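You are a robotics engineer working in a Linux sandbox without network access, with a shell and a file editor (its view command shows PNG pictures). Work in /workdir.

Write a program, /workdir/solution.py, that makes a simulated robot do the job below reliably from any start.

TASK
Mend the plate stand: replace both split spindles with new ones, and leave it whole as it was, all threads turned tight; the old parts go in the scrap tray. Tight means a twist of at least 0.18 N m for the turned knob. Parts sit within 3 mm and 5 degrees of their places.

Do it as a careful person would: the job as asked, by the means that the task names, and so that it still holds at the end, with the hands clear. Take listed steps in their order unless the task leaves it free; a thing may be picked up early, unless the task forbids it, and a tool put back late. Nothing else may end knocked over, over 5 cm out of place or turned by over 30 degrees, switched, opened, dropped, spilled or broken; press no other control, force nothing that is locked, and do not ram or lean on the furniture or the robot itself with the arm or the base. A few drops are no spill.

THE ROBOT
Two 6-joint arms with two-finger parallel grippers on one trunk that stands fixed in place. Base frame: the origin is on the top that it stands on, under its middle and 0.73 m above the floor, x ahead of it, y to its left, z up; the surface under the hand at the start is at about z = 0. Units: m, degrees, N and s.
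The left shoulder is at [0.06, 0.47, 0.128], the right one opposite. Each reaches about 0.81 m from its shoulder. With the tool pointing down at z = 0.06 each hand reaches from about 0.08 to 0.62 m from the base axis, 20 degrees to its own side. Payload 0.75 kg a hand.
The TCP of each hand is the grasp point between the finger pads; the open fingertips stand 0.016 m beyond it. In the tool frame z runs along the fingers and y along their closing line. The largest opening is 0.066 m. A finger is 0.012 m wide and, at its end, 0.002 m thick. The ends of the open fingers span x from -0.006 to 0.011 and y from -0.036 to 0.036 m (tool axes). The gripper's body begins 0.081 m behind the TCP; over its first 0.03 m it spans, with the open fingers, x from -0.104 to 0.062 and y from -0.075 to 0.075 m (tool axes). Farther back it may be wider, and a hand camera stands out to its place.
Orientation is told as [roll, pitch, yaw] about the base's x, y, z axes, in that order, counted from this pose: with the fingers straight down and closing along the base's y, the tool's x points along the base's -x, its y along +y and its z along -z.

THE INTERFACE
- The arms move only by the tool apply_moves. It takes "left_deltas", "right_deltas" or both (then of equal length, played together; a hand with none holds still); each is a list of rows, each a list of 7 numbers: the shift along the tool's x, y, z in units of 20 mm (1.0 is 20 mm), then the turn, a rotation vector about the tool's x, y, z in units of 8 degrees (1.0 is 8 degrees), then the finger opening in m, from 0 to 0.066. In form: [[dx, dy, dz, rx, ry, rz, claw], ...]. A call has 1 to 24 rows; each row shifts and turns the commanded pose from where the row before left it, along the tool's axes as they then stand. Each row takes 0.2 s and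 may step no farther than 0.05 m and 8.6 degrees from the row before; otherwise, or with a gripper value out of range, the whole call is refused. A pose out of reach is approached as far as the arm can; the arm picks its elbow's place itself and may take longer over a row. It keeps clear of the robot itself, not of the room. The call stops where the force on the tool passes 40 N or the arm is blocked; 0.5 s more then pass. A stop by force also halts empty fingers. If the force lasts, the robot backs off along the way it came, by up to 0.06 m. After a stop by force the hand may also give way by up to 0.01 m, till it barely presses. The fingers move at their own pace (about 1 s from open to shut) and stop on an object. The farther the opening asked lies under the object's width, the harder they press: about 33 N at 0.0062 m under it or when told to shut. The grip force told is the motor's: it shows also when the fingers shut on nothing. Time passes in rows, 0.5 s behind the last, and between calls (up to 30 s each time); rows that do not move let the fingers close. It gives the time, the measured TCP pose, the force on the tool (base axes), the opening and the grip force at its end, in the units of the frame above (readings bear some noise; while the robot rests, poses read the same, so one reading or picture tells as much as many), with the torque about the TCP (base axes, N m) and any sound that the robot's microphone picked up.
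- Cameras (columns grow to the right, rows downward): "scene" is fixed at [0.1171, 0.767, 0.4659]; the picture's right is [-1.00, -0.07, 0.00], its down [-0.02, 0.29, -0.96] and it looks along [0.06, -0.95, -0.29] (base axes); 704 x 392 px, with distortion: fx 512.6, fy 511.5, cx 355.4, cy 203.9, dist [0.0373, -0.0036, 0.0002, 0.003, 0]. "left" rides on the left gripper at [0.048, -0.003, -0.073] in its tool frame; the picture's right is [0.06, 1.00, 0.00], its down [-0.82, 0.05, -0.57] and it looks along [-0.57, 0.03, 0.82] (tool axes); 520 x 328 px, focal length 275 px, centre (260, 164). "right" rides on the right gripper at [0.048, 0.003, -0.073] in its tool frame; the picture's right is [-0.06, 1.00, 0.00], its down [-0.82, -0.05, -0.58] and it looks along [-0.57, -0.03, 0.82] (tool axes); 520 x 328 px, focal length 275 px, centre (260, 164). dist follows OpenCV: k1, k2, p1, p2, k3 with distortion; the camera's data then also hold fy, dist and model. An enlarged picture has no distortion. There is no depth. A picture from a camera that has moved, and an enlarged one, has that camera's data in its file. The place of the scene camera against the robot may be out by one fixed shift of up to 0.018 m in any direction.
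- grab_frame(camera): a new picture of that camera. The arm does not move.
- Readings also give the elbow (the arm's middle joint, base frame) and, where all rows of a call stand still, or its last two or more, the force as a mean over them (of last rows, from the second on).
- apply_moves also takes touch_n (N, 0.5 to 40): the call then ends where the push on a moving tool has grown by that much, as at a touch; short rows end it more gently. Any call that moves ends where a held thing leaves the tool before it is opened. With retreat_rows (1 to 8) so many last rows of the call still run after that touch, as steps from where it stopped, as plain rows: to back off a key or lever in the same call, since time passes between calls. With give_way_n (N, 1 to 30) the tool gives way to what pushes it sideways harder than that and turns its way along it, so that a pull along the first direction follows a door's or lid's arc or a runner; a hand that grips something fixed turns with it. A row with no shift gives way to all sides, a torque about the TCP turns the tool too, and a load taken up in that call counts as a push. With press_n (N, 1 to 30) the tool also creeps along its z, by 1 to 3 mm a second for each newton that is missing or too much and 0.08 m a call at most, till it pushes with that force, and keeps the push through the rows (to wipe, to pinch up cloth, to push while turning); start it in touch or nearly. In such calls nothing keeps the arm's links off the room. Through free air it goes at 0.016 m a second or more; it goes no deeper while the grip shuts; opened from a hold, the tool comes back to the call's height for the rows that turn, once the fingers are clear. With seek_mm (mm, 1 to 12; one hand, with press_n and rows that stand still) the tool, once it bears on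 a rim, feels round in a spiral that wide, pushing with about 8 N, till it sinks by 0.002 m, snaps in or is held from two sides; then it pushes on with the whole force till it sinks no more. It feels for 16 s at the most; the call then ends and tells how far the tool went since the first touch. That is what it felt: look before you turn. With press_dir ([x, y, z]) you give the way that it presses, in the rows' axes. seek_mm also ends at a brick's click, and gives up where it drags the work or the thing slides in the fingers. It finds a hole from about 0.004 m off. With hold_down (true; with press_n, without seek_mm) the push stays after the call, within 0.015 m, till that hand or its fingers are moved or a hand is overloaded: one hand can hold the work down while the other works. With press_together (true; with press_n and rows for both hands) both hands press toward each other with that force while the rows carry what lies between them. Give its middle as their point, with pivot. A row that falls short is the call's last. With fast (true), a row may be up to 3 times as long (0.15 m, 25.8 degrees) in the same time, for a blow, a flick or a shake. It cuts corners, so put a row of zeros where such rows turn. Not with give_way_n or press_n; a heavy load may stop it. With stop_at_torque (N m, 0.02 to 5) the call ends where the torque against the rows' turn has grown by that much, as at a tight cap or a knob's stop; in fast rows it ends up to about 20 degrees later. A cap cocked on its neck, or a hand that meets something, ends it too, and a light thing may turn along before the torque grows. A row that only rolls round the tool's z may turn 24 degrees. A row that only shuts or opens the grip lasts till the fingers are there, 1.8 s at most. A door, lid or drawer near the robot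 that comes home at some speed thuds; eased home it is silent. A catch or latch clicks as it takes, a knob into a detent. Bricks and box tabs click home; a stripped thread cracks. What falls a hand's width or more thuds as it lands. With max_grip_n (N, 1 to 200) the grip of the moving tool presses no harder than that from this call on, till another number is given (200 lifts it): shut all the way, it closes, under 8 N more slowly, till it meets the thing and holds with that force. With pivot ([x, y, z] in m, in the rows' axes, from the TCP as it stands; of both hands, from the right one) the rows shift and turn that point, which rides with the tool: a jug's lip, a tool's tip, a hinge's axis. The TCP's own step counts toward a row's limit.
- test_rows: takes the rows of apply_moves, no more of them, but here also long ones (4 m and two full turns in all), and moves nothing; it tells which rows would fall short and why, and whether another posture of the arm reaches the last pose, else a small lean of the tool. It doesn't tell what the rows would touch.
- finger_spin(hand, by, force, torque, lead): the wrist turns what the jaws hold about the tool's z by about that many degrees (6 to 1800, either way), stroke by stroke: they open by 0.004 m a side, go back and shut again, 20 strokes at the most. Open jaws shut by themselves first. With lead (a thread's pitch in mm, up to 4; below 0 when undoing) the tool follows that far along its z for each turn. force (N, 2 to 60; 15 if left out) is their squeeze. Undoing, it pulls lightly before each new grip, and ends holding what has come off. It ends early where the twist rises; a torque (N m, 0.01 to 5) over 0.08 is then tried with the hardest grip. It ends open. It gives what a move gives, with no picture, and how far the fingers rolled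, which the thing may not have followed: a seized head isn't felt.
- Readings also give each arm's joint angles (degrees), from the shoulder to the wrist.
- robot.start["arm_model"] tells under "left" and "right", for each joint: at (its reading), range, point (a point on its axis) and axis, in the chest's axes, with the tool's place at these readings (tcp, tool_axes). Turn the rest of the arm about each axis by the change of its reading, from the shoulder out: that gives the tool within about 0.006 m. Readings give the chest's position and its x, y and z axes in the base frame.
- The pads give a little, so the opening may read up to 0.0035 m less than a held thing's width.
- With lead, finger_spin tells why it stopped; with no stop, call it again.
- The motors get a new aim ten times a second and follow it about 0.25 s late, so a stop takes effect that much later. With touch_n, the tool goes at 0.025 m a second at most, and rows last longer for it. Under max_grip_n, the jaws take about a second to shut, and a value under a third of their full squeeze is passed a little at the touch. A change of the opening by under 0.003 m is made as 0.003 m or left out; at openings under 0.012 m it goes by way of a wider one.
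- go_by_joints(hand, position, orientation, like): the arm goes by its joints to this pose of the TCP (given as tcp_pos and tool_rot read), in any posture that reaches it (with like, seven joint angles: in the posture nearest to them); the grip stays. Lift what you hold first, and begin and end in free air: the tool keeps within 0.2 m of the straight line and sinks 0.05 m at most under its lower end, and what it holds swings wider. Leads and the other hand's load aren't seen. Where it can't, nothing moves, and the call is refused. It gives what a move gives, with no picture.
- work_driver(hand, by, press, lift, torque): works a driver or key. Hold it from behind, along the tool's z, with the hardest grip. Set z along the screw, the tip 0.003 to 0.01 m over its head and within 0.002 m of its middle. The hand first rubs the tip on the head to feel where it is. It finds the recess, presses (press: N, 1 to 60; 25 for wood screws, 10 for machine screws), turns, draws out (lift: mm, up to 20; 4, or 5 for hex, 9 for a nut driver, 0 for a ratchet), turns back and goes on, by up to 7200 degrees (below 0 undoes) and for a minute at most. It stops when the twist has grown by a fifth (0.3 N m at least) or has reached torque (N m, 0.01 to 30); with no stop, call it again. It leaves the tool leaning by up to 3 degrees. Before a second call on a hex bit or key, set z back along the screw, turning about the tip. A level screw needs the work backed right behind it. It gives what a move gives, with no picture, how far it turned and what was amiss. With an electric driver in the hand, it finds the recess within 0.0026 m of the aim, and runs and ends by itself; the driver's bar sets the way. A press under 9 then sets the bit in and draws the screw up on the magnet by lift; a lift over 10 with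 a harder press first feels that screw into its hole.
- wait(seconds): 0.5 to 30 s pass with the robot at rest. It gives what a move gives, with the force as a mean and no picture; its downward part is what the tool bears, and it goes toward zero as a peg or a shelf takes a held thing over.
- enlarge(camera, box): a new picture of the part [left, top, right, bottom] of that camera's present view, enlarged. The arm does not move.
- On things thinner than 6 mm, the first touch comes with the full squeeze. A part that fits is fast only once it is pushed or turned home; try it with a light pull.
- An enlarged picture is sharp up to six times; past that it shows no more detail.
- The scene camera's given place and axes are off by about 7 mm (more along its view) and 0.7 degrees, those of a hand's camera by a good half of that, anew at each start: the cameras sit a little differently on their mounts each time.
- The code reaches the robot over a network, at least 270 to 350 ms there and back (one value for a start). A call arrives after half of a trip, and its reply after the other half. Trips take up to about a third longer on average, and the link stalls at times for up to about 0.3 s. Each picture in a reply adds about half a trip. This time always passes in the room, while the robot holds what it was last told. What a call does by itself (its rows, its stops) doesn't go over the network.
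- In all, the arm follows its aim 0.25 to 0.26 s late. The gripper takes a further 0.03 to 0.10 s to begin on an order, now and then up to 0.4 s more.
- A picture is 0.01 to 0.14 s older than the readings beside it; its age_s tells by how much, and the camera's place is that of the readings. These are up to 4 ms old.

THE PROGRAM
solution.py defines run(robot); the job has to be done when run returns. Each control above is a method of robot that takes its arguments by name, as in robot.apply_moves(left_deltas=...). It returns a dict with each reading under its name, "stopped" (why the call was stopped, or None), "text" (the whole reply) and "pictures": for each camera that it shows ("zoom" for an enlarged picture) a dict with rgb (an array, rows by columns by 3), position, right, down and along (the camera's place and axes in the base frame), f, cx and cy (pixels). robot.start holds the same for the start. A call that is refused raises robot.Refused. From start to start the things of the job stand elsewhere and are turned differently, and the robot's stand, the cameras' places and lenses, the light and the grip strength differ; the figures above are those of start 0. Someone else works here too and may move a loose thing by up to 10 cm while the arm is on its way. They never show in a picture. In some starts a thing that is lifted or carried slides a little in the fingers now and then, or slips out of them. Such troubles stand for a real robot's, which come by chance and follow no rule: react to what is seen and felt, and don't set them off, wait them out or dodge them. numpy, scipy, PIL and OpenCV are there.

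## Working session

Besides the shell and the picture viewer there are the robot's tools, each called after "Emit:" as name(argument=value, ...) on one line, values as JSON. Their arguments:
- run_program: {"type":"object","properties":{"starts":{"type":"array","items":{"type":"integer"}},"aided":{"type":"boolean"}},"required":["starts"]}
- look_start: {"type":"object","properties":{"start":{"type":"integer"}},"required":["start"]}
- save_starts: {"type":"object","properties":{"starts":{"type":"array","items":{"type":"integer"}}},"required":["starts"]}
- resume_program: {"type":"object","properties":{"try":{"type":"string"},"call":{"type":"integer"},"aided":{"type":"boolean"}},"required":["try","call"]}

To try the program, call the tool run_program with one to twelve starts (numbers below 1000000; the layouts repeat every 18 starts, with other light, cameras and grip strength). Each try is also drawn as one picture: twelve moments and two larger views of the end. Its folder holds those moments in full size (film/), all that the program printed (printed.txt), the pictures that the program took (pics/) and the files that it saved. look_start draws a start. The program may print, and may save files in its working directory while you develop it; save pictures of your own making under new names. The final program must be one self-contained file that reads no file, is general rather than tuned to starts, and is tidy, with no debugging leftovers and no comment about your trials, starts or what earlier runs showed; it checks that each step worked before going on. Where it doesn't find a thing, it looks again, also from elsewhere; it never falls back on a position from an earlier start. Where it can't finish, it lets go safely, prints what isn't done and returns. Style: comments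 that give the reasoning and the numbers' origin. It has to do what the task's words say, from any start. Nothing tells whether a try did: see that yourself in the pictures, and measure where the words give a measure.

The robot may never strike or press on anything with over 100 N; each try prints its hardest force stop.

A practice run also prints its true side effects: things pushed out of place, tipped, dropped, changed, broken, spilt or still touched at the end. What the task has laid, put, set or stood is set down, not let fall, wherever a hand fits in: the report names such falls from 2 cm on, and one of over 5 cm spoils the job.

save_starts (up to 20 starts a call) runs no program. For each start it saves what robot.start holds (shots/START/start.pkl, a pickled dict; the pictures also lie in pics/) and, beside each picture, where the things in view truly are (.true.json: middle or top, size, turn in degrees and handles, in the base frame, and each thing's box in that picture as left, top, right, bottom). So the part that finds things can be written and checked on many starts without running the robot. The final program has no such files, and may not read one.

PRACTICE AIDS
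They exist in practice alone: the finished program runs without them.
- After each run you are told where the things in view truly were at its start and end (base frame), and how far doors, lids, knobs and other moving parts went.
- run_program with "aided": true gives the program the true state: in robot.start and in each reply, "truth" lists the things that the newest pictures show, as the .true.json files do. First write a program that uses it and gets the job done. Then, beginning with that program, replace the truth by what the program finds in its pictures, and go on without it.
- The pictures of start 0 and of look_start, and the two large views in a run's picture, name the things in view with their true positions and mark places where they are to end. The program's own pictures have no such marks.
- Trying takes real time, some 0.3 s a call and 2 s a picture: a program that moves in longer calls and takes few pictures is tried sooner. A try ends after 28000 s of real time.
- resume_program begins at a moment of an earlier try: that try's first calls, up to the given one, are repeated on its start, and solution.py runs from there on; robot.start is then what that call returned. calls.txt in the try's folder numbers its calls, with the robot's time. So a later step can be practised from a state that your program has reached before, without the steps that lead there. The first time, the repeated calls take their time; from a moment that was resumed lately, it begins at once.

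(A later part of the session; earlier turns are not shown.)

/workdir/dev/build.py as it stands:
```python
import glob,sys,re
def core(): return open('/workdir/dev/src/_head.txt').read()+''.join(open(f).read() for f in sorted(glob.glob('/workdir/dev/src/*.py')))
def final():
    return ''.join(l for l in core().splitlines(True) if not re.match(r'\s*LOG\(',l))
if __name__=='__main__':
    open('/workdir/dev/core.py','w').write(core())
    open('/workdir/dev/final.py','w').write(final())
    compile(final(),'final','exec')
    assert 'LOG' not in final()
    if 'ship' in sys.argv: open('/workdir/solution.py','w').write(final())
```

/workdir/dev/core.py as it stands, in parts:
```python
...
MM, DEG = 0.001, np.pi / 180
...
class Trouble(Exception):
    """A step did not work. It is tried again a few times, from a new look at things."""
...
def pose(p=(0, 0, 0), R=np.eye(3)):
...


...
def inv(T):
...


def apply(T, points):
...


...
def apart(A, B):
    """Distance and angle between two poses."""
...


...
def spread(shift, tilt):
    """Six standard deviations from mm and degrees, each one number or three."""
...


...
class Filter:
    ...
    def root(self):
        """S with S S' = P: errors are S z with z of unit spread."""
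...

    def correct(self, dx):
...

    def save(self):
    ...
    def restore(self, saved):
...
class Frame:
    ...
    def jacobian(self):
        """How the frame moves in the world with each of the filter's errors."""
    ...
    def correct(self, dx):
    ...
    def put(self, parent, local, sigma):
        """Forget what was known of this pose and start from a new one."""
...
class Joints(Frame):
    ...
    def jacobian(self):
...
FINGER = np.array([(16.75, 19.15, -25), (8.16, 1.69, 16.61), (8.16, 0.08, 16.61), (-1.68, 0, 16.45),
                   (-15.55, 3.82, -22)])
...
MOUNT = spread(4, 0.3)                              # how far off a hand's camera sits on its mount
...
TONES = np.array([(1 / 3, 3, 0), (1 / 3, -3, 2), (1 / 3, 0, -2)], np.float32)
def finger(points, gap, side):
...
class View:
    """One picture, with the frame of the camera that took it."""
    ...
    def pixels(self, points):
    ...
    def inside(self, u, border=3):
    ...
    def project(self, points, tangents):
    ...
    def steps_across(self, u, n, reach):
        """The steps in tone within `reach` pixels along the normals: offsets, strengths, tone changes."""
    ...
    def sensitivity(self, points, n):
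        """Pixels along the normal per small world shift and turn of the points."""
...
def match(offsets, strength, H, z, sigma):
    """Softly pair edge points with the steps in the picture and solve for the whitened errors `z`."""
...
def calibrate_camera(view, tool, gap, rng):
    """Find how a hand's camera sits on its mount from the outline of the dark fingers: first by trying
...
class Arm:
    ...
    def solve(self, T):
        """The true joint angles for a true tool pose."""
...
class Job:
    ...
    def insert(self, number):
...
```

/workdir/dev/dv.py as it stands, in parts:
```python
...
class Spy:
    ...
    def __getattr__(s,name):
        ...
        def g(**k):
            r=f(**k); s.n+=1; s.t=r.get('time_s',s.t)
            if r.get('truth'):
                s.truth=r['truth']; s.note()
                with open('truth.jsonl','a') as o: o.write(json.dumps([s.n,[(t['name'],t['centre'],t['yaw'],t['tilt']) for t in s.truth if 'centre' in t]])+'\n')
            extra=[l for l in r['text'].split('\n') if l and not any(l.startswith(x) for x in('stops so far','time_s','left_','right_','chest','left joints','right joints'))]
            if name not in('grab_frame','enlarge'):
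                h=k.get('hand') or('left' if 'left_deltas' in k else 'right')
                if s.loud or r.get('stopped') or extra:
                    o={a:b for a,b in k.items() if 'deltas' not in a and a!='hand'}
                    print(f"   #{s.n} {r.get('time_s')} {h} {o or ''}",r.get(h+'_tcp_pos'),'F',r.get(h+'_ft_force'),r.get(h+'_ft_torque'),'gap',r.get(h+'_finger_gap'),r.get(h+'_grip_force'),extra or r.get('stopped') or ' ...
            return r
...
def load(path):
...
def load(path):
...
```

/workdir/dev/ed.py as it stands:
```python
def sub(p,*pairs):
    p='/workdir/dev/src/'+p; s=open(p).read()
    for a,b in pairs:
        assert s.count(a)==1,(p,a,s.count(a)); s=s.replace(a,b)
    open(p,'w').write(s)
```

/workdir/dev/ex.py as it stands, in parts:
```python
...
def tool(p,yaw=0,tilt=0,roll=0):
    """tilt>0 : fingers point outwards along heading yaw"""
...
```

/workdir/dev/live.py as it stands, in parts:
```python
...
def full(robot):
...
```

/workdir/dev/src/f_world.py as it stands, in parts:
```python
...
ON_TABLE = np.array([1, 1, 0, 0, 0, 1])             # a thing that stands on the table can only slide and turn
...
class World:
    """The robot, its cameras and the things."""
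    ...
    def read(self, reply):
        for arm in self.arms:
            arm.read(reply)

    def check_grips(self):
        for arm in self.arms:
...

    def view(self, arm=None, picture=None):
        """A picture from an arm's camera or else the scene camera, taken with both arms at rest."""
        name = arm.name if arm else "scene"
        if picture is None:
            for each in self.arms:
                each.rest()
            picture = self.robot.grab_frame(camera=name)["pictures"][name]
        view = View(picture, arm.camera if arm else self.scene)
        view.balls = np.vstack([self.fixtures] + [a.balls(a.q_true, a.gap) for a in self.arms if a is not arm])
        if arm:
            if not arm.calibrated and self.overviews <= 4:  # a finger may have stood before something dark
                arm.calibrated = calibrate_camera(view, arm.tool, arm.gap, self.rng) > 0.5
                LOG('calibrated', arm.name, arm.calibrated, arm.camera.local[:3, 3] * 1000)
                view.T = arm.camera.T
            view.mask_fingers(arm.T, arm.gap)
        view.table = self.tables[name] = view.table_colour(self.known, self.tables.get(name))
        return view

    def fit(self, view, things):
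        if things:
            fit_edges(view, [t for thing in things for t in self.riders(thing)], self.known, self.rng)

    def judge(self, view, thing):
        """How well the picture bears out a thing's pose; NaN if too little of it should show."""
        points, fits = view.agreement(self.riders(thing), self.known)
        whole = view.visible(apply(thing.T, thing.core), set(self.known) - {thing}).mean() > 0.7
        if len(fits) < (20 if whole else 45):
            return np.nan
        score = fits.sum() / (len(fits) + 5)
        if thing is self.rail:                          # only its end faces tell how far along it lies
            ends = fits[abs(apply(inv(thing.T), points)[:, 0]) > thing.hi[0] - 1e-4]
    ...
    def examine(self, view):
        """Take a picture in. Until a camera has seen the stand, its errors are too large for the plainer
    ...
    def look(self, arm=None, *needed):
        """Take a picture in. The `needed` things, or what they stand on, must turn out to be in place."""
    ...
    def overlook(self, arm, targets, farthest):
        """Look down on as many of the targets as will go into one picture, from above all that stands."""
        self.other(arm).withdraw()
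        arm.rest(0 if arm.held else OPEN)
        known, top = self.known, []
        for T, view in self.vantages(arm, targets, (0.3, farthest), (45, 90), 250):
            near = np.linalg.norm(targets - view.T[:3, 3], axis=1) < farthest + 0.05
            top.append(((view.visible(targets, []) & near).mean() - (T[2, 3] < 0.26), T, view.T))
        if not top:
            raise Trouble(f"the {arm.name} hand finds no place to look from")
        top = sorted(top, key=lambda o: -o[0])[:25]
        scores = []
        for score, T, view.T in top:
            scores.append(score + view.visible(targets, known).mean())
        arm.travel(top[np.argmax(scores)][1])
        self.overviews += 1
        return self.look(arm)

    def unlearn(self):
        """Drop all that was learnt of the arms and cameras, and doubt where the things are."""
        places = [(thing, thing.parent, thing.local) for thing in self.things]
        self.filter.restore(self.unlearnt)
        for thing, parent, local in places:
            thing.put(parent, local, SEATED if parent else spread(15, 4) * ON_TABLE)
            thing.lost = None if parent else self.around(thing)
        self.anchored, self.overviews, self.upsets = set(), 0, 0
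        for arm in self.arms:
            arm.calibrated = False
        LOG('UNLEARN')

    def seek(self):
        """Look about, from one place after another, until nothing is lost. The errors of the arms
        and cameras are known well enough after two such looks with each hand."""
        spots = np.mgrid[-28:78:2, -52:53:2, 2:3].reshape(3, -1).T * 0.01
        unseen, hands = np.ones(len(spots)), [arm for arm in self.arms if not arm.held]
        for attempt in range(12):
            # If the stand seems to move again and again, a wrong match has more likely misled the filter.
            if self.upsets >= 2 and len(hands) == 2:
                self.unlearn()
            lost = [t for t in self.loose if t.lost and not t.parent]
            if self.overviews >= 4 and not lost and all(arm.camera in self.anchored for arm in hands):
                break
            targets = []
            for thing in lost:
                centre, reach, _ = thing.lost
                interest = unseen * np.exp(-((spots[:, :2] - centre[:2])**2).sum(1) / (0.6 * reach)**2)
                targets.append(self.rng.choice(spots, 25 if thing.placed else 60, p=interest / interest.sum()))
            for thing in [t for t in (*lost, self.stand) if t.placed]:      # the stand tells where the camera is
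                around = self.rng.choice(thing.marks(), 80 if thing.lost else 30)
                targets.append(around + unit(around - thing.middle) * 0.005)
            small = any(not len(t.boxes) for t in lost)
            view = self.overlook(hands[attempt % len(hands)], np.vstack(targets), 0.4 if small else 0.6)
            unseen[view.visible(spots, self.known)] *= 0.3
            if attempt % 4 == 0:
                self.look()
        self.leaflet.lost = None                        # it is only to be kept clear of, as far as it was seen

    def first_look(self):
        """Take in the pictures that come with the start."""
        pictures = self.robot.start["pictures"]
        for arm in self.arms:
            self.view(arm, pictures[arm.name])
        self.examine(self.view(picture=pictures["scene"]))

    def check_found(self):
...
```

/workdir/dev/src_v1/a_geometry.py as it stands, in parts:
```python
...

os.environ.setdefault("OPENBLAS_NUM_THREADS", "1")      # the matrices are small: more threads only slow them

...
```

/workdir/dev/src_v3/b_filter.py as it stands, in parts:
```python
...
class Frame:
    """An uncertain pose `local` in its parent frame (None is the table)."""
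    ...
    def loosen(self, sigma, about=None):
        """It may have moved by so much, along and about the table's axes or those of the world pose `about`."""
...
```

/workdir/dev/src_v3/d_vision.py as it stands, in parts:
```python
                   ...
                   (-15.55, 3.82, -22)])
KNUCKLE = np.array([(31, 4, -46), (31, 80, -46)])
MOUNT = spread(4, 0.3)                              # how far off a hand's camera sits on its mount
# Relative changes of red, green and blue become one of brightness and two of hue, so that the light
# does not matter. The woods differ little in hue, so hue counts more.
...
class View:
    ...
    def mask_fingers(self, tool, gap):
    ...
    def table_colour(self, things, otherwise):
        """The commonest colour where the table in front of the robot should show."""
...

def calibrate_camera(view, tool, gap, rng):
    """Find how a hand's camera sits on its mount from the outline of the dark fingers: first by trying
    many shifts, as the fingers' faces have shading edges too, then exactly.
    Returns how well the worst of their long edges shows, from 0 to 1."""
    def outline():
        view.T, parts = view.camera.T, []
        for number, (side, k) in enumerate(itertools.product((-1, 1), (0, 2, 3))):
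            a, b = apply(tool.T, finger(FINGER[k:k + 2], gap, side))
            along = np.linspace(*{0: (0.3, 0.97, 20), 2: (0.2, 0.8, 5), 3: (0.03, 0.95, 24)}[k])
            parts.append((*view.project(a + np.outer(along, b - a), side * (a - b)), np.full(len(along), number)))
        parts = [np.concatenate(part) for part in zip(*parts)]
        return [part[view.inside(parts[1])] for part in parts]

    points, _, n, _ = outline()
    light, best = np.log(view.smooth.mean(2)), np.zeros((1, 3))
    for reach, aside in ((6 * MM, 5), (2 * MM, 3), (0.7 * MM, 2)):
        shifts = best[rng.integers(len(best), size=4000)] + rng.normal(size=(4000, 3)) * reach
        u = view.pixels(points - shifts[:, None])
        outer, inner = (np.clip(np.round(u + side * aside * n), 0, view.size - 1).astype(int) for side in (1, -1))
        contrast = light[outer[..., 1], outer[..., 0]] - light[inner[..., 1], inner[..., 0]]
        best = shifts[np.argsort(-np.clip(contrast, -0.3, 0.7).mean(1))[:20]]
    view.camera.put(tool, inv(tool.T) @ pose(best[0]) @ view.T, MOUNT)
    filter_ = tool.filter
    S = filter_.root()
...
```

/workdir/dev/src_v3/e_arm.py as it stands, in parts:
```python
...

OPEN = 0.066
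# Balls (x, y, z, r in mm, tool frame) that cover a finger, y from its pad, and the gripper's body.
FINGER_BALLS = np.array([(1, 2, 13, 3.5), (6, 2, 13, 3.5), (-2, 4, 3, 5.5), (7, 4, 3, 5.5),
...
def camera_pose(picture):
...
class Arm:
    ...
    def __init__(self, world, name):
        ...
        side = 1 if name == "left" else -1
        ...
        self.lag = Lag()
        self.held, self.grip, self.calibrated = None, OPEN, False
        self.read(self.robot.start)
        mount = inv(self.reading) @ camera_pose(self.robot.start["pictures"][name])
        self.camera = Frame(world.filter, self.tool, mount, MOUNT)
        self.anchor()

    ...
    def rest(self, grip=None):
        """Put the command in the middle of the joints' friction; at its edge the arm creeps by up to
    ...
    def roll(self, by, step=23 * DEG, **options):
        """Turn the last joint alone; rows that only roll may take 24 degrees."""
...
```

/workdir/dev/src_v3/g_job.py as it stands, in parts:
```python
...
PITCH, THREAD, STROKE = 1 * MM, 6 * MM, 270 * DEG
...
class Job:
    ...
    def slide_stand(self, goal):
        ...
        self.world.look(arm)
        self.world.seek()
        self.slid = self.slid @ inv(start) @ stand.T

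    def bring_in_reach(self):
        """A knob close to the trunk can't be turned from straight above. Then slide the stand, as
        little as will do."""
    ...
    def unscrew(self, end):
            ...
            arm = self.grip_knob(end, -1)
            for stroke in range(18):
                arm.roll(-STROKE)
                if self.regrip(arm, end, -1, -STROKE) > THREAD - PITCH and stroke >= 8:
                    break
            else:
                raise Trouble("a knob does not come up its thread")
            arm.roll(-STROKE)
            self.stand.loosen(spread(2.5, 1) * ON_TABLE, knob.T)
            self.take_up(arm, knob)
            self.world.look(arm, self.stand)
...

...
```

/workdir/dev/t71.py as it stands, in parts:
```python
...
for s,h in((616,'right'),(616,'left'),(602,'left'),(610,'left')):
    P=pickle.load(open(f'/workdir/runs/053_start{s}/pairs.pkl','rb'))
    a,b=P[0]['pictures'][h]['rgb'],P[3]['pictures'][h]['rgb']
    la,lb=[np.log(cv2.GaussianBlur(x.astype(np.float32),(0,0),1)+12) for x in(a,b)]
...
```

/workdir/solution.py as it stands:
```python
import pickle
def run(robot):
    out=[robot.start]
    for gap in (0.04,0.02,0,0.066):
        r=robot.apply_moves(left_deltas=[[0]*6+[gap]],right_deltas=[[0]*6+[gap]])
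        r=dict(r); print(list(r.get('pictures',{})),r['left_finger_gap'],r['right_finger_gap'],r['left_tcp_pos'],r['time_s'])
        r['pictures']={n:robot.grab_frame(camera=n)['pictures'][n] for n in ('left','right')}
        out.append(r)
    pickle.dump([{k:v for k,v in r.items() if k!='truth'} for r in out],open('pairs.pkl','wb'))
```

View /workdir/pics/s.jpg

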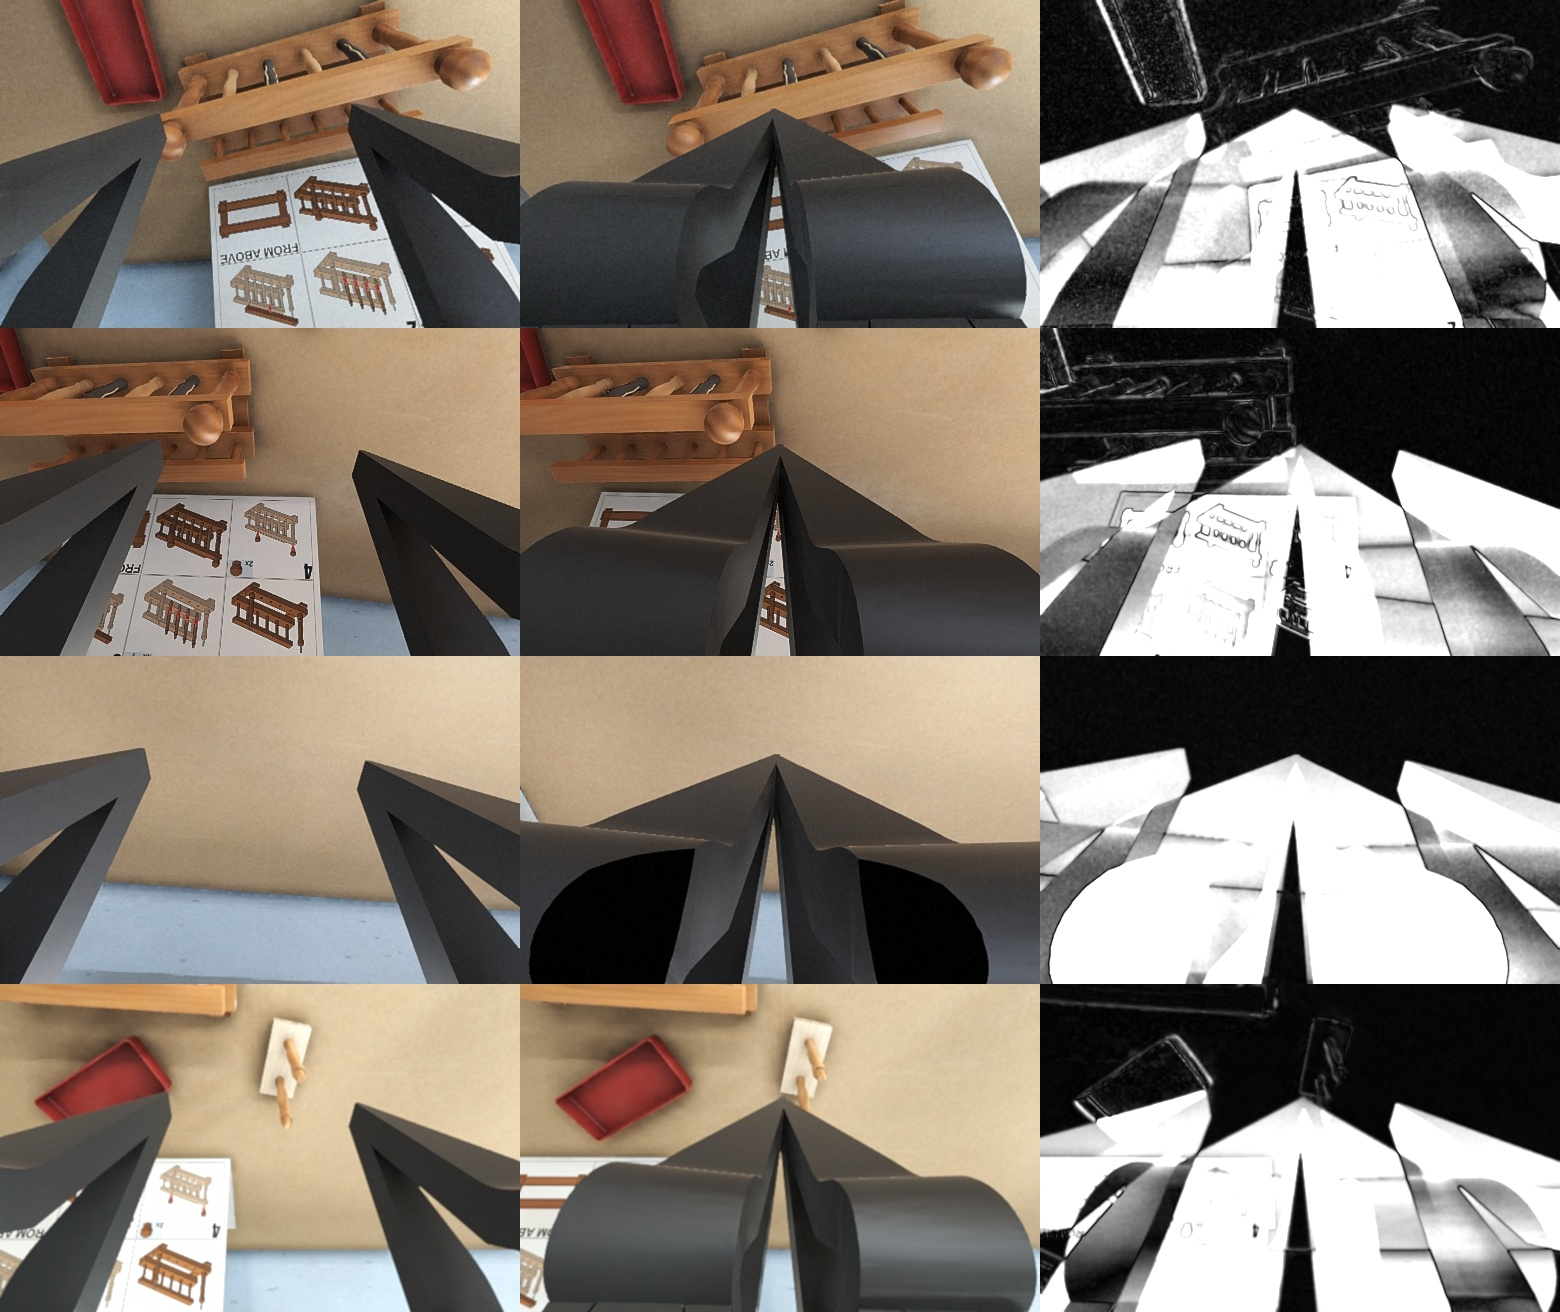

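```bash
cd /workdir/dev; cat > t72.py <<'E'
import os; os.environ['OPENBLAS_NUM_THREADS']='1'
from dv import *
import sys
def cal2(view, behind, tool, gap, rng, W):
    def outline():
        view.T, parts = view.camera.T, []
        for number, (side, k) in enumerate(itertools.product((-1, 1), (0, 2, 3))):
            a, b = apply(tool.T, finger(FINGER[k:k + 2], gap, side))
            along = np.linspace(*{0: (0.3, 0.97, 20), 2: (0.2, 0.8, 10), 3: (0.03, 0.95, 24)}[k])
            parts.append((*view.project(a + np.outer(along, b - a), side * (a - b)), np.full(len(along), k)))
        parts = [np.concatenate(part) for part in zip(*parts)]
        return [part[view.inside(parts[1])] for part in parts]
    points, _, n, edge = outline()
    still = 1-np.minimum(np.linalg.norm(np.log(view.smooth / behind.smooth) @ TONES, axis=2) / 0.4, 1)
    light, best = np.log(view.smooth.mean(2)), np.zeros((1, 3))
    for reach, aside in ((6 * MM, 5), (2 * MM, 3), (0.7 * MM, 2)):
        shifts = best[rng.integers(len(best), size=4000)] + rng.normal(size=(4000, 3)) * reach
        u = view.pixels(points - shifts[:, None])
        outer, inner = (np.clip(np.round(u + side * aside * n), 0, view.size - 1).astype(int) for side in (1, -1))
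        contrast = light[outer[..., 1], outer[..., 0]] - light[inner[..., 1], inner[..., 0]]
        c2 = still[outer[..., 1], outer[..., 0]] - still[inner[..., 1], inner[..., 0]]
        score = W*np.clip(contrast, -0.3, 0.7)[:,edge==3].mean(1)+c2[:,edge<3].mean(1)
        best = shifts[np.argsort(-score)[:20]]
    sc=c2[score.argmax(),edge<3].mean()
    view.camera.put(tool, inv(tool.T) @ pose(best[0]) @ view.T, MOUNT); coarse=view.camera.local[:3,3].copy()
    filter_ = tool.filter
    S = filter_.root()
    z = np.zeros(S.shape[1])
    for reach, sigma in ((5, 2), (4, 1.2), (3, 0.7), (3, 0.6)):
        points, u, n, edge = outline()
        offsets, strength, slope = view.steps_across(u, n, reach)
        strength = np.where(slope[..., 0] > 0, strength, 0)**2
        H = view.sensitivity(points, n) @ (tool.jacobian() - view.camera.jacobian()) @ S
        dz, information, weight = match(offsets, strength / (strength + 0.1**2), H, z, sigma)
        z += dz
        filter_.correct(S @ dz)
    filter_.P = S @ np.linalg.solve(information, S.T)
    return sc,np.linalg.norm(coarse-view.camera.local[:3,3])*1000
class R: pass
for d in sorted(glob.glob('/workdir/runs/053_*')):
    P=pickle.load(open(d+'/pairs.pkl','rb')); r=R(); r.start=P[0]
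    for h in (0,1):
        line=[]
        for W,i,seed in((None,0,0),(0,0,0),(.3,0,1),(.3,4,2),(.3,1,2)):
            w=World(r); a=w.arms[h]; v=View(P[i]['pictures'][a.name],a.camera); b=View(P[3]['pictures'][a.name],a.camera); gap=P[i][a.name+'_finger_gap']; rng=np.random.default_rng(seed)
            s=(calibrate_camera(v,a.tool,gap,rng),0) if W is None else cal2(v,b,a.tool,gap,rng,W)
            line.append(f"{a.camera.local[:3,3]*1000} {s[0]:.2f} {s[1]:.1f}")
        print(d[-3:],a.name[0],' | '.join(line))
E
python3 build.py; python3 t72.py
```

```text
602 l [ 39.76  -0.96 -61.99] 0.81 0.0 | [ 39.76  -0.97 -61.98] 0.93 0.6 | [ 39.76  -0.97 -61.98] 0.93 0.7 | [ 39.76  -0.97 -61.97] 0.84 0.5 | [ 39.95  -1.07 -62.75] 0.95 0.7
602 r [ 45.81   6.33 -72.16] 0.81 0.0 | [ 45.8    6.33 -72.15] 0.74 1.2 | [ 45.81   6.33 -72.15] 0.74 0.4 | [ 45.86   6.37 -72.26] 0.75 0.6 | [ 46.04   6.39 -73.08] 0.72 0.6
603 l [ 53.07  -3.9  -80.08] 0.86 0.0 | [ 53.06  -3.92 -80.06] 0.90 0.7 | [ 53.06  -3.92 -80.06] 0.90 0.5 | [ 53.06  -3.93 -80.06] 0.82 0.3 | [ 53.07  -3.95 -80.31] 0.92 0.6
603 r [ 41.44  -0.34 -71.6 ] 0.85 0.0 | [ 41.44  -0.34 -71.61] 0.51 0.4 | [ 41.44  -0.34 -71.6 ] 0.51 0.6 | [ 41.42  -0.35 -71.61] 0.74 0.6 | [ 41.39  -0.26 -71.83] 0.63 0.5
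607 l [ 47.18  -8.18 -70.51] 0.79 0.0 | [ 47.19  -8.19 -70.49] 0.87 0.5 | [ 47.19  -8.19 -70.49] 0.86 0.6 | [ 47.22  -8.2  -70.46] 0.85 0.7 | [ 47.16  -8.24 -70.69] 0.87 1.8
607 r [ 43.99   2.88 -71.1 ] 0.85 0.0 | [ 43.99   2.88 -71.06] 0.49 1.0 | [ 43.99   2.88 -71.06] 0.49 0.8 | [ 43.98   2.88 -71.04] 0.77 0.6 | [ 43.93   3.02 -71.28] 0.65 0.7
610 l [ 49.46  -3.73 -72.6 ] 0.09 0.0 | [ 49.46  -3.73 -72.62] 0.85 0.9 | [ 49.46  -3.73 -72.63] 0.85 1.5 | [ 49.45  -3.71 -72.63] 0.86 1.3 | [ 49.23  -3.78 -72.38] 0.91 2.1
610 r [ 45.19   2.8  -69.37] 0.81 0.0 | [ 45.19   2.81 -69.35] 0.87 0.4 | [ 45.19   2.81 -69.35] 0.87 0.5 | [ 45.18   2.83 -69.3 ] 0.82 0.5 | [ 45.19   2.71 -69.47] 0.84 0.9
611 l [ 51.72  -2.7  -81.54] 0.86 0.0 | [ 51.72  -2.7  -81.54] 0.83 1.2 | [ 51.72  -2.7  -81.54] 0.83 1.0 | [ 51.72  -2.69 -81.55] 0.96 1.2 | [ 51.72  -2.69 -81.72] 0.95 2.0
611 r [ 41.72   4.78 -68.43] 0.79 0.0 | [ 41.71   4.79 -68.4 ] 0.60 0.7 | [ 41.71   4.79 -68.4 ] 0.60 0.8 | [ 41.72   4.8  -68.4 ] 0.83 0.8 | [ 41.6    4.81 -68.62] 0.55 0.5
615 l [ 42.94  -8.53 -69.32] 0.85 0.0 | [ 42.94  -8.55 -69.28] 0.94 0.7 | [ 42.94  -8.55 -69.28] 0.94 0.5 | [ 42.94  -8.54 -69.28] 0.94 0.6 | [ 42.86  -8.54 -69.38] 0.87 1.8
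615 r [ 49.87   3.03 -76.39] 0.80 0.0 | [ 49.82   3.   -76.33] 0.69 0.7 | [ 49.82   3.   -76.33] 0.67 0.6 | [ 49.78   2.84 -76.33] 0.58 1.6 | [ 49.59   2.8  -76.51] 0.75 1.3
616 l [ 44.42   0.5  -58.41] 0.20 0.0 | [ 48.04  -2.54 -66.86] 0.87 1.5 | [ 48.03  -2.54 -66.86] 0.86 1.0 | [ 48.1   -2.58 -66.93] 0.83 1.2 | [ 48.    -2.63 -67.18] 0.80 1.2
616 r [ 43.26   7.18 -58.37] 0.17 0.0 | [ 46.86   4.51 -71.73] 0.74 1.1 | [ 46.86   4.52 -71.73] 0.75 1.2 | [ 46.86   4.56 -71.79] 0.62 1.0 | [ 46.82   4.68 -72.04] 0.66 1.7
619 l [ 55.59  -4.37 -77.92] 0.75 0.0 | [ 55.59  -4.38 -77.91] 0.87 0.8 | [ 55.59  -4.38 -77.91] 0.86 0.9 | [ 55.59  -4.4  -77.77] 0.86 0.8 | [ 55.53  -4.35 -77.93] 0.77 1.1
619 r [ 50.27   2.49 -77.61] 0.85 0.0 | [ 50.27   2.49 -77.63] 0.72 1.5 | [ 50.27   2.49 -77.63] 0.72 1.6 | [ 50.27   2.53 -77.61] 0.79 1.3 | [ 50.23   2.51 -77.72] 0.82 1.2
630 l [ 47.74  -1.5  -67.82] 0.77 0.0 | [ 47.73  -1.52 -67.81] 0.64 0.9 | [ 47.73  -1.52 -67.8 ] 0.65 0.4 | [ 47.73  -1.54 -67.79] 0.76 1.1 | [ 48.01  -1.64 -68.69] 0.73 0.6
630 r [ 49.43   1.43 -70.9 ] 0.81 0.0 | [ 49.43   1.43 -70.96] 0.73 0.4 | [ 49.44   1.43 -70.95] 0.73 0.4 | [ 49.43   1.44 -70.96] 0.85 0.8 | [ 49.66   1.5  -71.68] 0.77 2.6
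631 l [ 51.05  -4.7  -75.07] 0.78 0.0 | [ 51.08  -4.69 -75.07] 0.72 0.7 | [ 51.06  -4.69 -75.08] 0.74 0.5 | [ 51.07  -4.7  -75.1 ] 0.73 0.4 | [ 51.01  -4.77 -75.32] 0.91 0.9
631 r [ 46.93   2.17 -69.98] 0.84 0.0 | [ 46.92   2.21 -69.92] 0.75 1.2 | [ 46.93   2.22 -69.91] 0.74 1.2 | [ 46.93   2.21 -69.93] 0.67 1.3 | [ 47.06   2.19 -70.32] 0.71 1.1
632 l [ 44.34  -0.75 -70.4 ] 0.77 0.0 | [ 44.34  -0.74 -70.42] 0.82 0.8 | [ 44.32  -0.72 -70.43] 0.81 0.9 | [ 44.36  -0.77 -70.41] 0.74 0.6 | [ 44.21  -0.75 -70.38] 0.60 1.3
632 r [ 44.83   2.85 -76.51] 0.80 0.0 | [ 44.82   2.85 -76.49] 0.85 0.5 | [ 44.82   2.85 -76.49] 0.85 0.5 | [ 44.76   2.85 -76.36] 0.78 0.4 | [ 44.74   2.88 -76.65] 0.74 1.2
633 l [ 49.68  -2.02 -71.96] 0.84 0.0 | [ 49.68  -2.03 -71.95] 0.93 0.4 | [ 49.68  -2.03 -71.95] 0.93 0.5 | [ 49.67  -2.02 -71.94] 0.91 1.1 | [ 49.74  -2.05 -72.25] 0.93 0.8
633 r [ 48.29   4.94 -71.41] 0.82 0.0 | [ 48.29   4.94 -71.42] 0.86 0.6 | [ 48.29   4.94 -71.42] 0.86 0.7 | [ 48.31   4.9  -71.44] 0.89 0.8 | [ 48.23   4.97 -71.67] 0.86 0.5
```

```bash
cd /workdir/dev; cat > t73.py <<'E'
import os; os.environ['OPENBLAS_NUM_THREADS']='1'
exec(open('t72.py').read().split('class R')[0])
class R: pass
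res=[]
for d in sorted(glob.glob('/workdir/runs/053_*')):
    P=pickle.load(open(d+'/pairs.pkl','rb')); r=R(); r.start=P[0]
    for h in (0,1):
      for i in (0,4):
        w=World(r); a=w.arms[h]; v=View(P[i]['pictures'][a.name],a.camera); b=View(P[3]['pictures'][a.name],a.camera); rng=np.random.default_rng(0)
        cal2(v,b,a.tool,OPEN,rng,0); view=v; tool=a.tool
        view.T, parts = view.camera.T, []
        for side, k in itertools.product((-1, 1), (0, 2, 3)):
            p, q = apply(tool.T, finger(FINGER[k:k + 2], OPEN, side))
            along = np.linspace(*{0: (0.3, 0.97, 20), 2: (0.2, 0.8, 10), 3: (0.03, 0.95, 24)}[k])
            parts.append((*view.project(p + np.outer(along, q - p), side * (p - q)), np.full(len(along), k)))
        parts = [np.concatenate(part) for part in zip(*parts)]
        points,_,n,edge=[part[view.inside(parts[1])] for part in parts]
        still = -np.minimum(np.linalg.norm(np.log(view.smooth / b.smooth) @ TONES, axis=2) / 0.4, 1); light=np.log(view.smooth.mean(2))
        shifts=np.vstack([rng.normal(size=(30000,3))*7*MM,rng.normal(size=(300,3))*.7*MM]); far=np.linalg.norm(shifts,axis=1)>5*MM; near=np.linalg.norm(shifts,axis=1)<2*MM
        u = view.pixels(points - shifts[:, None]); out=[]
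        for aside in (5,2):
            outer, inner = (np.clip(np.round(u + side * aside * n), 0, view.size - 1).astype(int) for side in (1, -1))
            c1,c2=[m[outer[..., 1], outer[..., 0]] - m[inner[..., 1], inner[..., 0]] for m in(light,still)]
            for s in (np.clip(c1,-.3,.7).mean(1),c2[:,edge<3].mean(1),(np.clip(c1,-.3,.7)+np.clip(c2,-.3,.7)).mean(1),np.clip(c1,-.3,.7).mean(1)+c2[:,edge<3].mean(1)):
                out.append(s[near].max()/s[far].max())
        res.append(out)
res=np.array(res); print(res.min(0)); print(np.quantile(res,.1,0)); print(np.median(res,0))
E
python3 t73.py
```

```text
[0.84 0.88 0.84 0.85 0.79 1.19 0.91 1.07]
[0.97 1.01 1.03 1.02 1.3  1.24 1.34 1.34]
[1.08 1.1  1.11 1.14 1.46 1.36 1.44 1.47]
```

```bash
cd /workdir/dev; PYTHONPATH=. python3 - <<'E'
from ed import sub
sub('d_vision.py',
('''def calibrate_camera(view, tool, gap, rng):
    """Find how a hand's camera sits on its mount from the outline of the dark fingers: first by trying
    many shifts, as the fingers' faces have shading edges too, then exactly.
    Returns how well the worst of their long edges shows, from 0 to 1."""
    def outline():
        view.T, parts = view.camera.T, []
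        for number, (side, k) in enumerate(itertools.product((-1, 1), (0, 2, 3))):
            a, b = apply(tool.T, finger(FINGER[k:k + 2], gap, side))
            along = np.linspace(*{0: (0.3, 0.97, 20), 2: (0.2, 0.8, 5), 3: (0.03, 0.95, 24)}[k])
            parts.append((*view.project(a + np.outer(along, b - a), side * (a - b)), np.full(len(along), number)))
        parts = [np.concatenate(part) for part in zip(*parts)]
        return [part[view.inside(parts[1])] for part in parts]

    points, _, n, _ = outline()
    light, best = np.log(view.smooth.mean(2)), np.zeros((1, 3))
''','''def calibrate_camera(view, shut, tool, rng):
    """Find how a hand's camera sits on its mount from the outline of the open fingers. Their faces may be
    as bright as the table and have shading edges too. So many shifts are first tried against what differs
    from the view with `shut` fingers, which bares their upper edges and tips; then the edges are fitted."""
    def outline(edges):
        view.T, parts = view.camera.T, []
        for side, k in itertools.product((-1, 1), edges):
            a, b = apply(tool.T, finger(FINGER[k:k + 2], OPEN, side))
            along = np.linspace(*{0: (0.3, 0.97, 20), 2: (0.2, 0.8, 8), 3: (0.03, 0.95, 24)}[k])
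            parts.append(view.project(a + np.outer(along, b - a), side * (a - b)))
        parts = [np.concatenate(part) for part in zip(*parts)]
        return [part[view.inside(parts[1])] for part in parts]

    (points, _, n), best = outline((0, 2)), np.zeros((1, 3))
    changed = np.minimum(np.linalg.norm(np.log(view.smooth / shut.smooth) @ TONES, axis=2), 0.4)
'''),
('''        contrast = light[outer[..., 1], outer[..., 0]] - light[inner[..., 1], inner[..., 0]]
        best = shifts[np.argsort(-np.clip(contrast, -0.3, 0.7).mean(1))[:20]]
''','''        contrast = changed[inner[..., 1], inner[..., 0]] - changed[outer[..., 1], outer[..., 0]]
        best = shifts[np.argsort(-contrast.mean(1))[:20]]
'''),
('''        points, u, n, edge = outline()
''','''        points, u, n = outline((0, 2, 3))
'''),
('''        dz, information, weight = match(offsets, strength / (strength + 0.1**2), H, z, sigma)
        z += dz
        filter_.correct(S @ dz)
    filter_.P = S @ np.linalg.solve(information, S.T)
    return min(weight[edge == number].mean() for number in (0, 2, 3, 5))
''','''        dz, information, _ = match(offsets, strength / (strength + 0.1**2), H, z, sigma)
        z += dz
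        filter_.correct(S @ dz)
    filter_.P = S @ np.linalg.solve(information, S.T)
'''),
('''KNUCKLE = np.array([(31, 4, -46), (31, 80, -46)])
''','''KNUCKLE = np.array([(31, 4, -46), (31, 80, -46)])
OPEN = 0.066
'''))
sub('e_arm.py',
('''OPEN = 0.066
''',''),
('''        self.held, self.grip, self.calibrated = None, OPEN, False
''','''        self.held, self.grip = None, OPEN
'''),
('''        mount = inv(self.reading) @ camera_pose(self.robot.start["pictures"][name])
        self.camera = Frame(world.filter, self.tool, mount, MOUNT)
''','''        # The camera's pose on the hand: first as it is told, then as it was found each time.
        self.mounts = [inv(self.reading) @ camera_pose(self.robot.start["pictures"][name])]
        self.camera = Frame(world.filter, self.tool, self.mounts[0], MOUNT)
'''))
sub('f_world.py',
('''        if arm:
            if not arm.calibrated and self.overviews <= 4:  # a finger may have stood before something dark
                arm.calibrated = calibrate_camera(view, arm.tool, arm.gap, self.rng) > 0.5
                LOG('calibrated', arm.name, arm.calibrated, arm.camera.local[:3, 3] * 1000)
                view.T = arm.camera.T
            view.mask_fingers(arm.T, arm.gap)
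        view.table = self.tables[name] = view.table_colour(self.known, self.tables.get(name))
        return view
''','''        if arm:
            view.mask_fingers(arm.T, arm.gap)
        view.table = self.tables[name] = view.table_colour(self.known, self.tables.get(name))
        return view

    def calibrate(self, arm):
        """Find the camera's place on an empty hand in free air, until two tries from different places agree."""
        if len(arm.mounts) < 3 or apart(*arm.mounts[-2:])[0] > 1.5 * MM:
            arm.camera.put(arm.tool, arm.mounts[0], MOUNT)
            arm.rest(0)
            shut = self.view(arm)
            arm.rest(OPEN)
            calibrate_camera(self.view(arm), shut, arm.tool, self.rng)
            arm.mounts.append(arm.camera.local)
            LOG('calibrated', arm.name, arm.camera.local[:3, 3] * 1000)
'''),
('''        self.overviews += 1
        return self.look(arm)
''','''        self.overviews += 1
        if not arm.held:
            self.calibrate(arm)
        return self.look(arm)
'''),
('''            arm.calibrated = False
''','''            del arm.mounts[1:]
'''),
('''            targets = []
            for thing in lost:
                centre, reach, _ = thing.lost
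''','''            targets = []
            for thing in lost:
                if attempt == 6 and len(thing.boxes):       # a large thing is not mistaken, so try farther off
                    thing.lost = thing.lost[0], 0.52, np.pi if thing is self.stand else thing.lost[2]
                centre, reach, _ = thing.lost
'''),
('''        """Take in the pictures that come with the start."""
        pictures = self.robot.start["pictures"]
        for arm in self.arms:
            self.view(arm, pictures[arm.name])
        self.examine(self.view(picture=pictures["scene"]))
''','''        for arm in self.arms:
            self.calibrate(arm)
        self.look()
'''),
('''    def view(self, arm=None, picture=None):
        """A picture from an arm's camera or else the scene camera, taken with both arms at rest."""
        name = arm.name if arm else "scene"
        if picture is None:
            for each in self.arms:
                each.rest()
            picture = self.robot.grab_frame(camera=name)["pictures"][name]
        view = View(picture, arm.camera if arm else self.scene)
''','''    def view(self, arm=None):
        """A picture from an arm's camera or else the scene camera, taken with both arms at rest."""
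        name = arm.name if arm else "scene"
        for each in self.arms:
            each.rest()
        view = View(self.robot.grab_frame(camera=name)["pictures"][name], arm.camera if arm else self.scene)
'''))
sub('g_job.py',
('''            for stroke in range(18):
                arm.roll(-STROKE)
                if self.regrip''','''            for stroke in range(18):
                start = arm.q[5]
                # A knob takes under 0.3 N m; at 0.6 the whole stand turns. The stop comes late, so begin slowly.
                if not arm.roll(-STROKE, (23 if stroke else 6) * DEG, stop_at_torque=0.45):
                    arm.roll(start - arm.q[5])
                    self.stand.loosen(spread(5, 5) * ON_TABLE, knob.T)
                    self.world.upsets += 1
                    raise Trouble("a knob does not turn")
                if self.regrip'''),
('''                self.world.seek()
                return step(*args)
''','''                self.world.seek()
                if self.stand.lost:
                    raise Trouble("the plate stand is not to be found")
                return step(*args)
'''))
E
grep -n "def put" -A14 src/b_filter.py; grep -n "def correct" -A12 src/b_filter.py;  grep -n "def nudge\|def shift\|def save\|def restore" -A6 src/b_filter.py; cat build.py; cat src/_head.txt
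```

```text
76:    def put(self, parent, local, sigma):
77-        """Forget what was known of this pose and start from a new one."""
78-        self.parent, self.local = parent, local
79-        self.filter.P[self.k, :] = self.filter.P[:, self.k] = 0
80-        self.loosen(sigma)
81-
82-    def attach(self, parent, twin=np.eye(4)):
83-        """Ride on another frame from now on, with all that is known kept. A symmetric thing may be
84-        counted in another of its equal poses, its `twin`."""
85-        T, A = self.T @ twin, self.jacobian()
86-        if parent is not None:
87-            A = A - parent.jacobian()
88-        M = np.eye(Filter.SIZE)
89-        M[self.k] = adjoint(inv(T)) @ A
90-        self.filter.P = M @ self.filter.P @ M.T
28:    def correct(self, dx):
29-        for frame in self.frames:
30-            frame.correct(dx[frame.k])
31-
32-    def save(self):
33-        return self.P.copy(), [(f.parent, f.local.copy()) for f in self.frames]
34-
35-    def restore(self, saved):
36-        self.P = saved[0].copy()
37-        for frame, (parent, local) in zip(self.frames, saved[1]):
38-            frame.parent, frame.local = parent, local.copy()
39-
40-
--
62:    def correct(self, dx):
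63-        self.local = self.local @ pose(dx[:3], rot(dx[3:]))
64-
65-    def loosen(self, sigma, about=None):
66-        """It may have moved by so much, along and about the table's axes or those of the world pose `about`."""
67-        A = adjoint(inv(self.T) @ (pose(self.p) if about is None else about))
68-        self.filter.P[self.k, self.k] += A * sigma**2 @ A.T
69-
70-    def doubt(self, point):
71-        """The covariance of where a point on this frame lies in the world."""
72-        A = self.jacobian()
73-        J = A[:3] + np.cross(A[3:].T, point).T
74-        return J @ self.filter.P @ J.T
--
122:    def correct(self, dx):
123-        self.local = self.local + dx
32:    def save(self):
33-        return self.P.copy(), [(f.parent, f.local.copy()) for f in self.frames]
34-
35:    def restore(self, saved):
36-        self.P = saved[0].copy()
37-        for frame, (parent, local) in zip(self.frames, saved[1]):
38-            frame.parent, frame.local = parent, local.copy()
39-
40-
41-class Frame:
import glob,sys,re
def core(): return open('/workdir/dev/src/_head.txt').read()+''.join(open(f).read() for f in sorted(glob.glob('/workdir/dev/src/*.py')))
def final():
    return ''.join(l for l in core().splitlines(True) if not re.match(r'\s*LOG\(',l))
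if __name__=='__main__':
    open('/workdir/dev/core.py','w').write(core())
    open('/workdir/dev/final.py','w').write(final())
    compile(final(),'final','exec')
    assert 'LOG' not in final()
    if 'ship' in sys.argv: open('/workdir/solution.py','w').write(final())
"""Mend the plate stand: unscrew its two knobs, lift the top rail off, lay the two split spindles in the
scrap tray, put the new ones in, put the rail back and screw the knobs on tight.

All things are found in the pictures by their shapes and colours, and are followed from picture to picture
by one filter that also learns the errors of the arms and cameras. One hand works while the other lends its
camera for a view from the side. Each step checks its outcome and can be begun again after a mishap.
"""
```

```bash
cd /workdir/dev; PYTHONPATH=. python3 - <<'E'
from ed import sub
sub('d_vision.py',('def calibrate_camera(view, shut, tool, rng):','def calibrate_camera(view, shut, tool, gap, rng):'),('finger(FINGER[k:k + 2], OPEN, side)','finger(FINGER[k:k + 2], gap, side)'),('''OPEN = 0.066
''',''))
sub('e_arm.py',('''# Balls (x, y, z, r in mm, tool frame) that cover a finger''','''OPEN = 0.066
# Balls (x, y, z, r in mm, tool frame) that cover a finger'''))
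sub('f_world.py',('shut, arm.tool, self.rng)','shut, arm.tool, arm.gap, self.rng)'))
E
python3 build.py; cat > t75.py <<'E'
import os; os.environ['OPENBLAS_NUM_THREADS']='1'
from dv import *
import inspect
src=inspect.getsource(core.calibrate_camera)
V={'base':src,
 'keep200':src.replace('[:20]','[:100]'),
 'four':src.replace('((6 * MM, 5), (2 * MM, 3), (0.7 * MM, 2))','((6 * MM, 4), (3 * MM, 3), (1.5 * MM, 2), (0.7 * MM, 2))'),
 'four100':src.replace('((6 * MM, 5), (2 * MM, 3), (0.7 * MM, 2))','((6 * MM, 4), (3 * MM, 3), (1.5 * MM, 2), (0.7 * MM, 2))').replace('[:20]','[:50]')}
F={}
for k,s in V.items():
    g=dict(vars(core)); exec(s,g); F[k]=g['calibrate_camera']
class R: pass
bad={k:[] for k in V}
for d in sorted(glob.glob('/workdir/runs/053_*')):
    P=pickle.load(open(d+'/pairs.pkl','rb')); r=R(); r.start=P[0]; w=World(r); s0=w.filter.save()
    for a in w.arms:
        vs=[View(P[i]['pictures'][a.name],a.camera) for i in(0,4,3)]
        for k,f in F.items():
            L=[]
            for seed in range(40 if d[-3:]=='615' else 10):
                w.filter.restore(s0); f(vs[seed%2],vs[2],a.tool,P[4*(seed%2)][a.name+'_finger_gap'],np.random.default_rng(seed)); L.append(a.camera.local[:3,3]*1000)
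            e=np.abs(L-np.median(L,0)).max(1)
            if e.max()>.5: bad[k].append((d[-3:],a.name,np.flatnonzero(e>.5).tolist(),e.max().round(1)))
print(bad)
P=pickle.load(open('/workdir/runs/053_start615/pairs.pkl','rb'))
a,b=P[4]['pictures']['right']['rgb'],P[3]['pictures']['right']['rgb']
la,lb=[np.log(cv2.GaussianBlur(x.astype(np.float32),(0,0),.7)+12) for x in(a,b)]
d=np.linalg.norm((la-lb)@TONES,axis=2)
cv2.imwrite('/workdir/pics/s.jpg',np.hstack([a,b,np.repeat(np.clip(d*255/.4,0,255).astype(np.uint8)[...,None],3,2)])[...,::-1])
E
time python3 t75.py
```

```text
{'base': [('615', 'right', [1, 3, 5, 9, 11, 13, 15, 17, 19, 21, 25, 27, 29, 31, 33, 35, 37, 39], np.float64(9.8))], 'keep200': [('615', 'right', [1, 3, 5, 7, 9, 11, 15, 21, 23, 25, 27, 29, 30, 31, 32, 33, 37], np.float64(5.9))], 'four': [('615', 'right', [0, 1, 2, 3, 5, 7, 9, 11, 13, 15, 17, 19, 21, 23, 25, 26, 27, 29, 31, 35, 36, 37, 39], np.float64(5.8))], 'four100': [('615', 'right', [1, 3, 5, 6, 7, 9, 13, 14, 15, 17, 19, 23, 25, 27, 31, 33, 35, 37], np.float64(5.9))]}
real	3m24.492s
user	3m0.479s
sys	0m17.848s
```

View /workdir/pics/s.jpg

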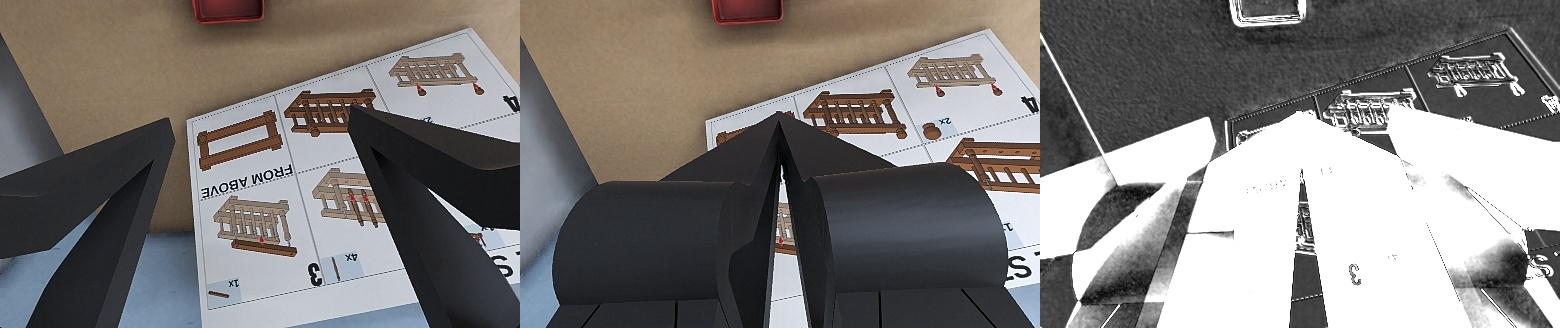

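```bash
cd /workdir/dev; PYTHONPATH=. python3 - <<'E'
from ed import sub
sub('d_vision.py',
('''    """Find how a hand's camera sits on its mount from the outline of the open fingers. Their faces may be
    as bright as the table and have shading edges too. So many shifts are first tried against what differs
    from the view with `shut` fingers, which bares their upper edges and tips; then the edges are fitted."""
    def outline(edges):
        view.T, parts = view.camera.T, []
        for side, k in itertools.product((-1, 1), edges):
''','''    """Find how a hand's camera sits on its mount from the outline of the open fingers: first by trying many
    shifts, as their faces have shading edges too, then exactly. They are dark, but a lit face may be as bright
    as the table. So it also counts where the picture differs from the one with `shut` fingers."""
    def outline():
        view.T, parts = view.camera.T, []
        for side, k in itertools.product((-1, 1), (0, 2, 3)):
'''),
('''    (points, _, n), best = outline((0, 2)), np.zeros((1, 3))
    changed = np.minimum(np.linalg.norm(np.log(view.smooth / shut.smooth) @ TONES, axis=2), 0.4)
''','''    (points, _, n), best = outline(), np.zeros((1, 3))
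    changed = np.minimum(np.linalg.norm(np.log(view.smooth / shut.smooth) @ TONES, axis=2), 0.4)
    cues = np.stack([np.log(view.smooth.mean(2)), -changed], -1)
'''),
('''        contrast = changed[inner[..., 1], inner[..., 0]] - changed[outer[..., 1], outer[..., 0]]
        best = shifts[np.argsort(-contrast.mean(1))[:20]]
''','''        contrast = cues[outer[..., 1], outer[..., 0]] - cues[inner[..., 1], inner[..., 0]]
        best = shifts[np.argsort(-np.clip(contrast, -0.3, 0.7).mean(1) @ (1, 3))[:20]]
'''),
('outline((0, 2, 3))','outline()'))
E
python3 build.py; python3 - <<'E'
s=open('t75.py').read()
a=s.index("V={"); b=s.index("F={}")
s=s[:a]+"V={'1,3':src,'1,5':src.replace('@ (1, 3)','@ (1, 5)'),'1,2':src.replace('@ (1, 3)','@ (1, 2)')}\n"+s[b:s.index("P=pickle.load(open('/workdir/runs/053_start615")].replace("40 if d[-3:]=='615' else 10","24 if d[-3:] in('615','616') else 6").replace("L,0)).max(1)","L,0)).max(1)\n            if d[-3:] in('615','616'): print(k,np.median(L,0))")
open('t75.py','w').write(s)
E
time python3 t75.py
```

```text
1,3 [ 42.94  -8.54 -69.3 ]
1,5 [ 42.94  -8.54 -69.3 ]
1,2 [ 42.94  -8.54 -69.3 ]
1,3 [ 49.82   2.93 -76.34]
1,5 [ 49.82   2.93 -76.34]
1,2 [ 49.82   2.93 -76.34]
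1,3 [ 48.06  -2.57 -66.91]
1,5 [ 48.06  -2.57 -66.91]
1,2 [ 48.06  -2.57 -66.91]
1,3 [ 46.86   4.54 -71.76]
1,5 [ 46.86   4.54 -71.76]
1,2 [ 46.86   4.54 -71.76]
{'1,3': [], '1,5': [], '1,2': []}
real	3m22.806s
user	3m8.682s
sys	0m11.418s
```

```bash
cd /workdir; cat > solution.py <<'E'
import sys; sys.path.insert(0,'/workdir/dev')
import live
def run(robot):
    steps=live.Job.steps; live.Job.steps=lambda j: steps(j)[:3]
    live.full(robot)
E
```

```text
(no output)
```

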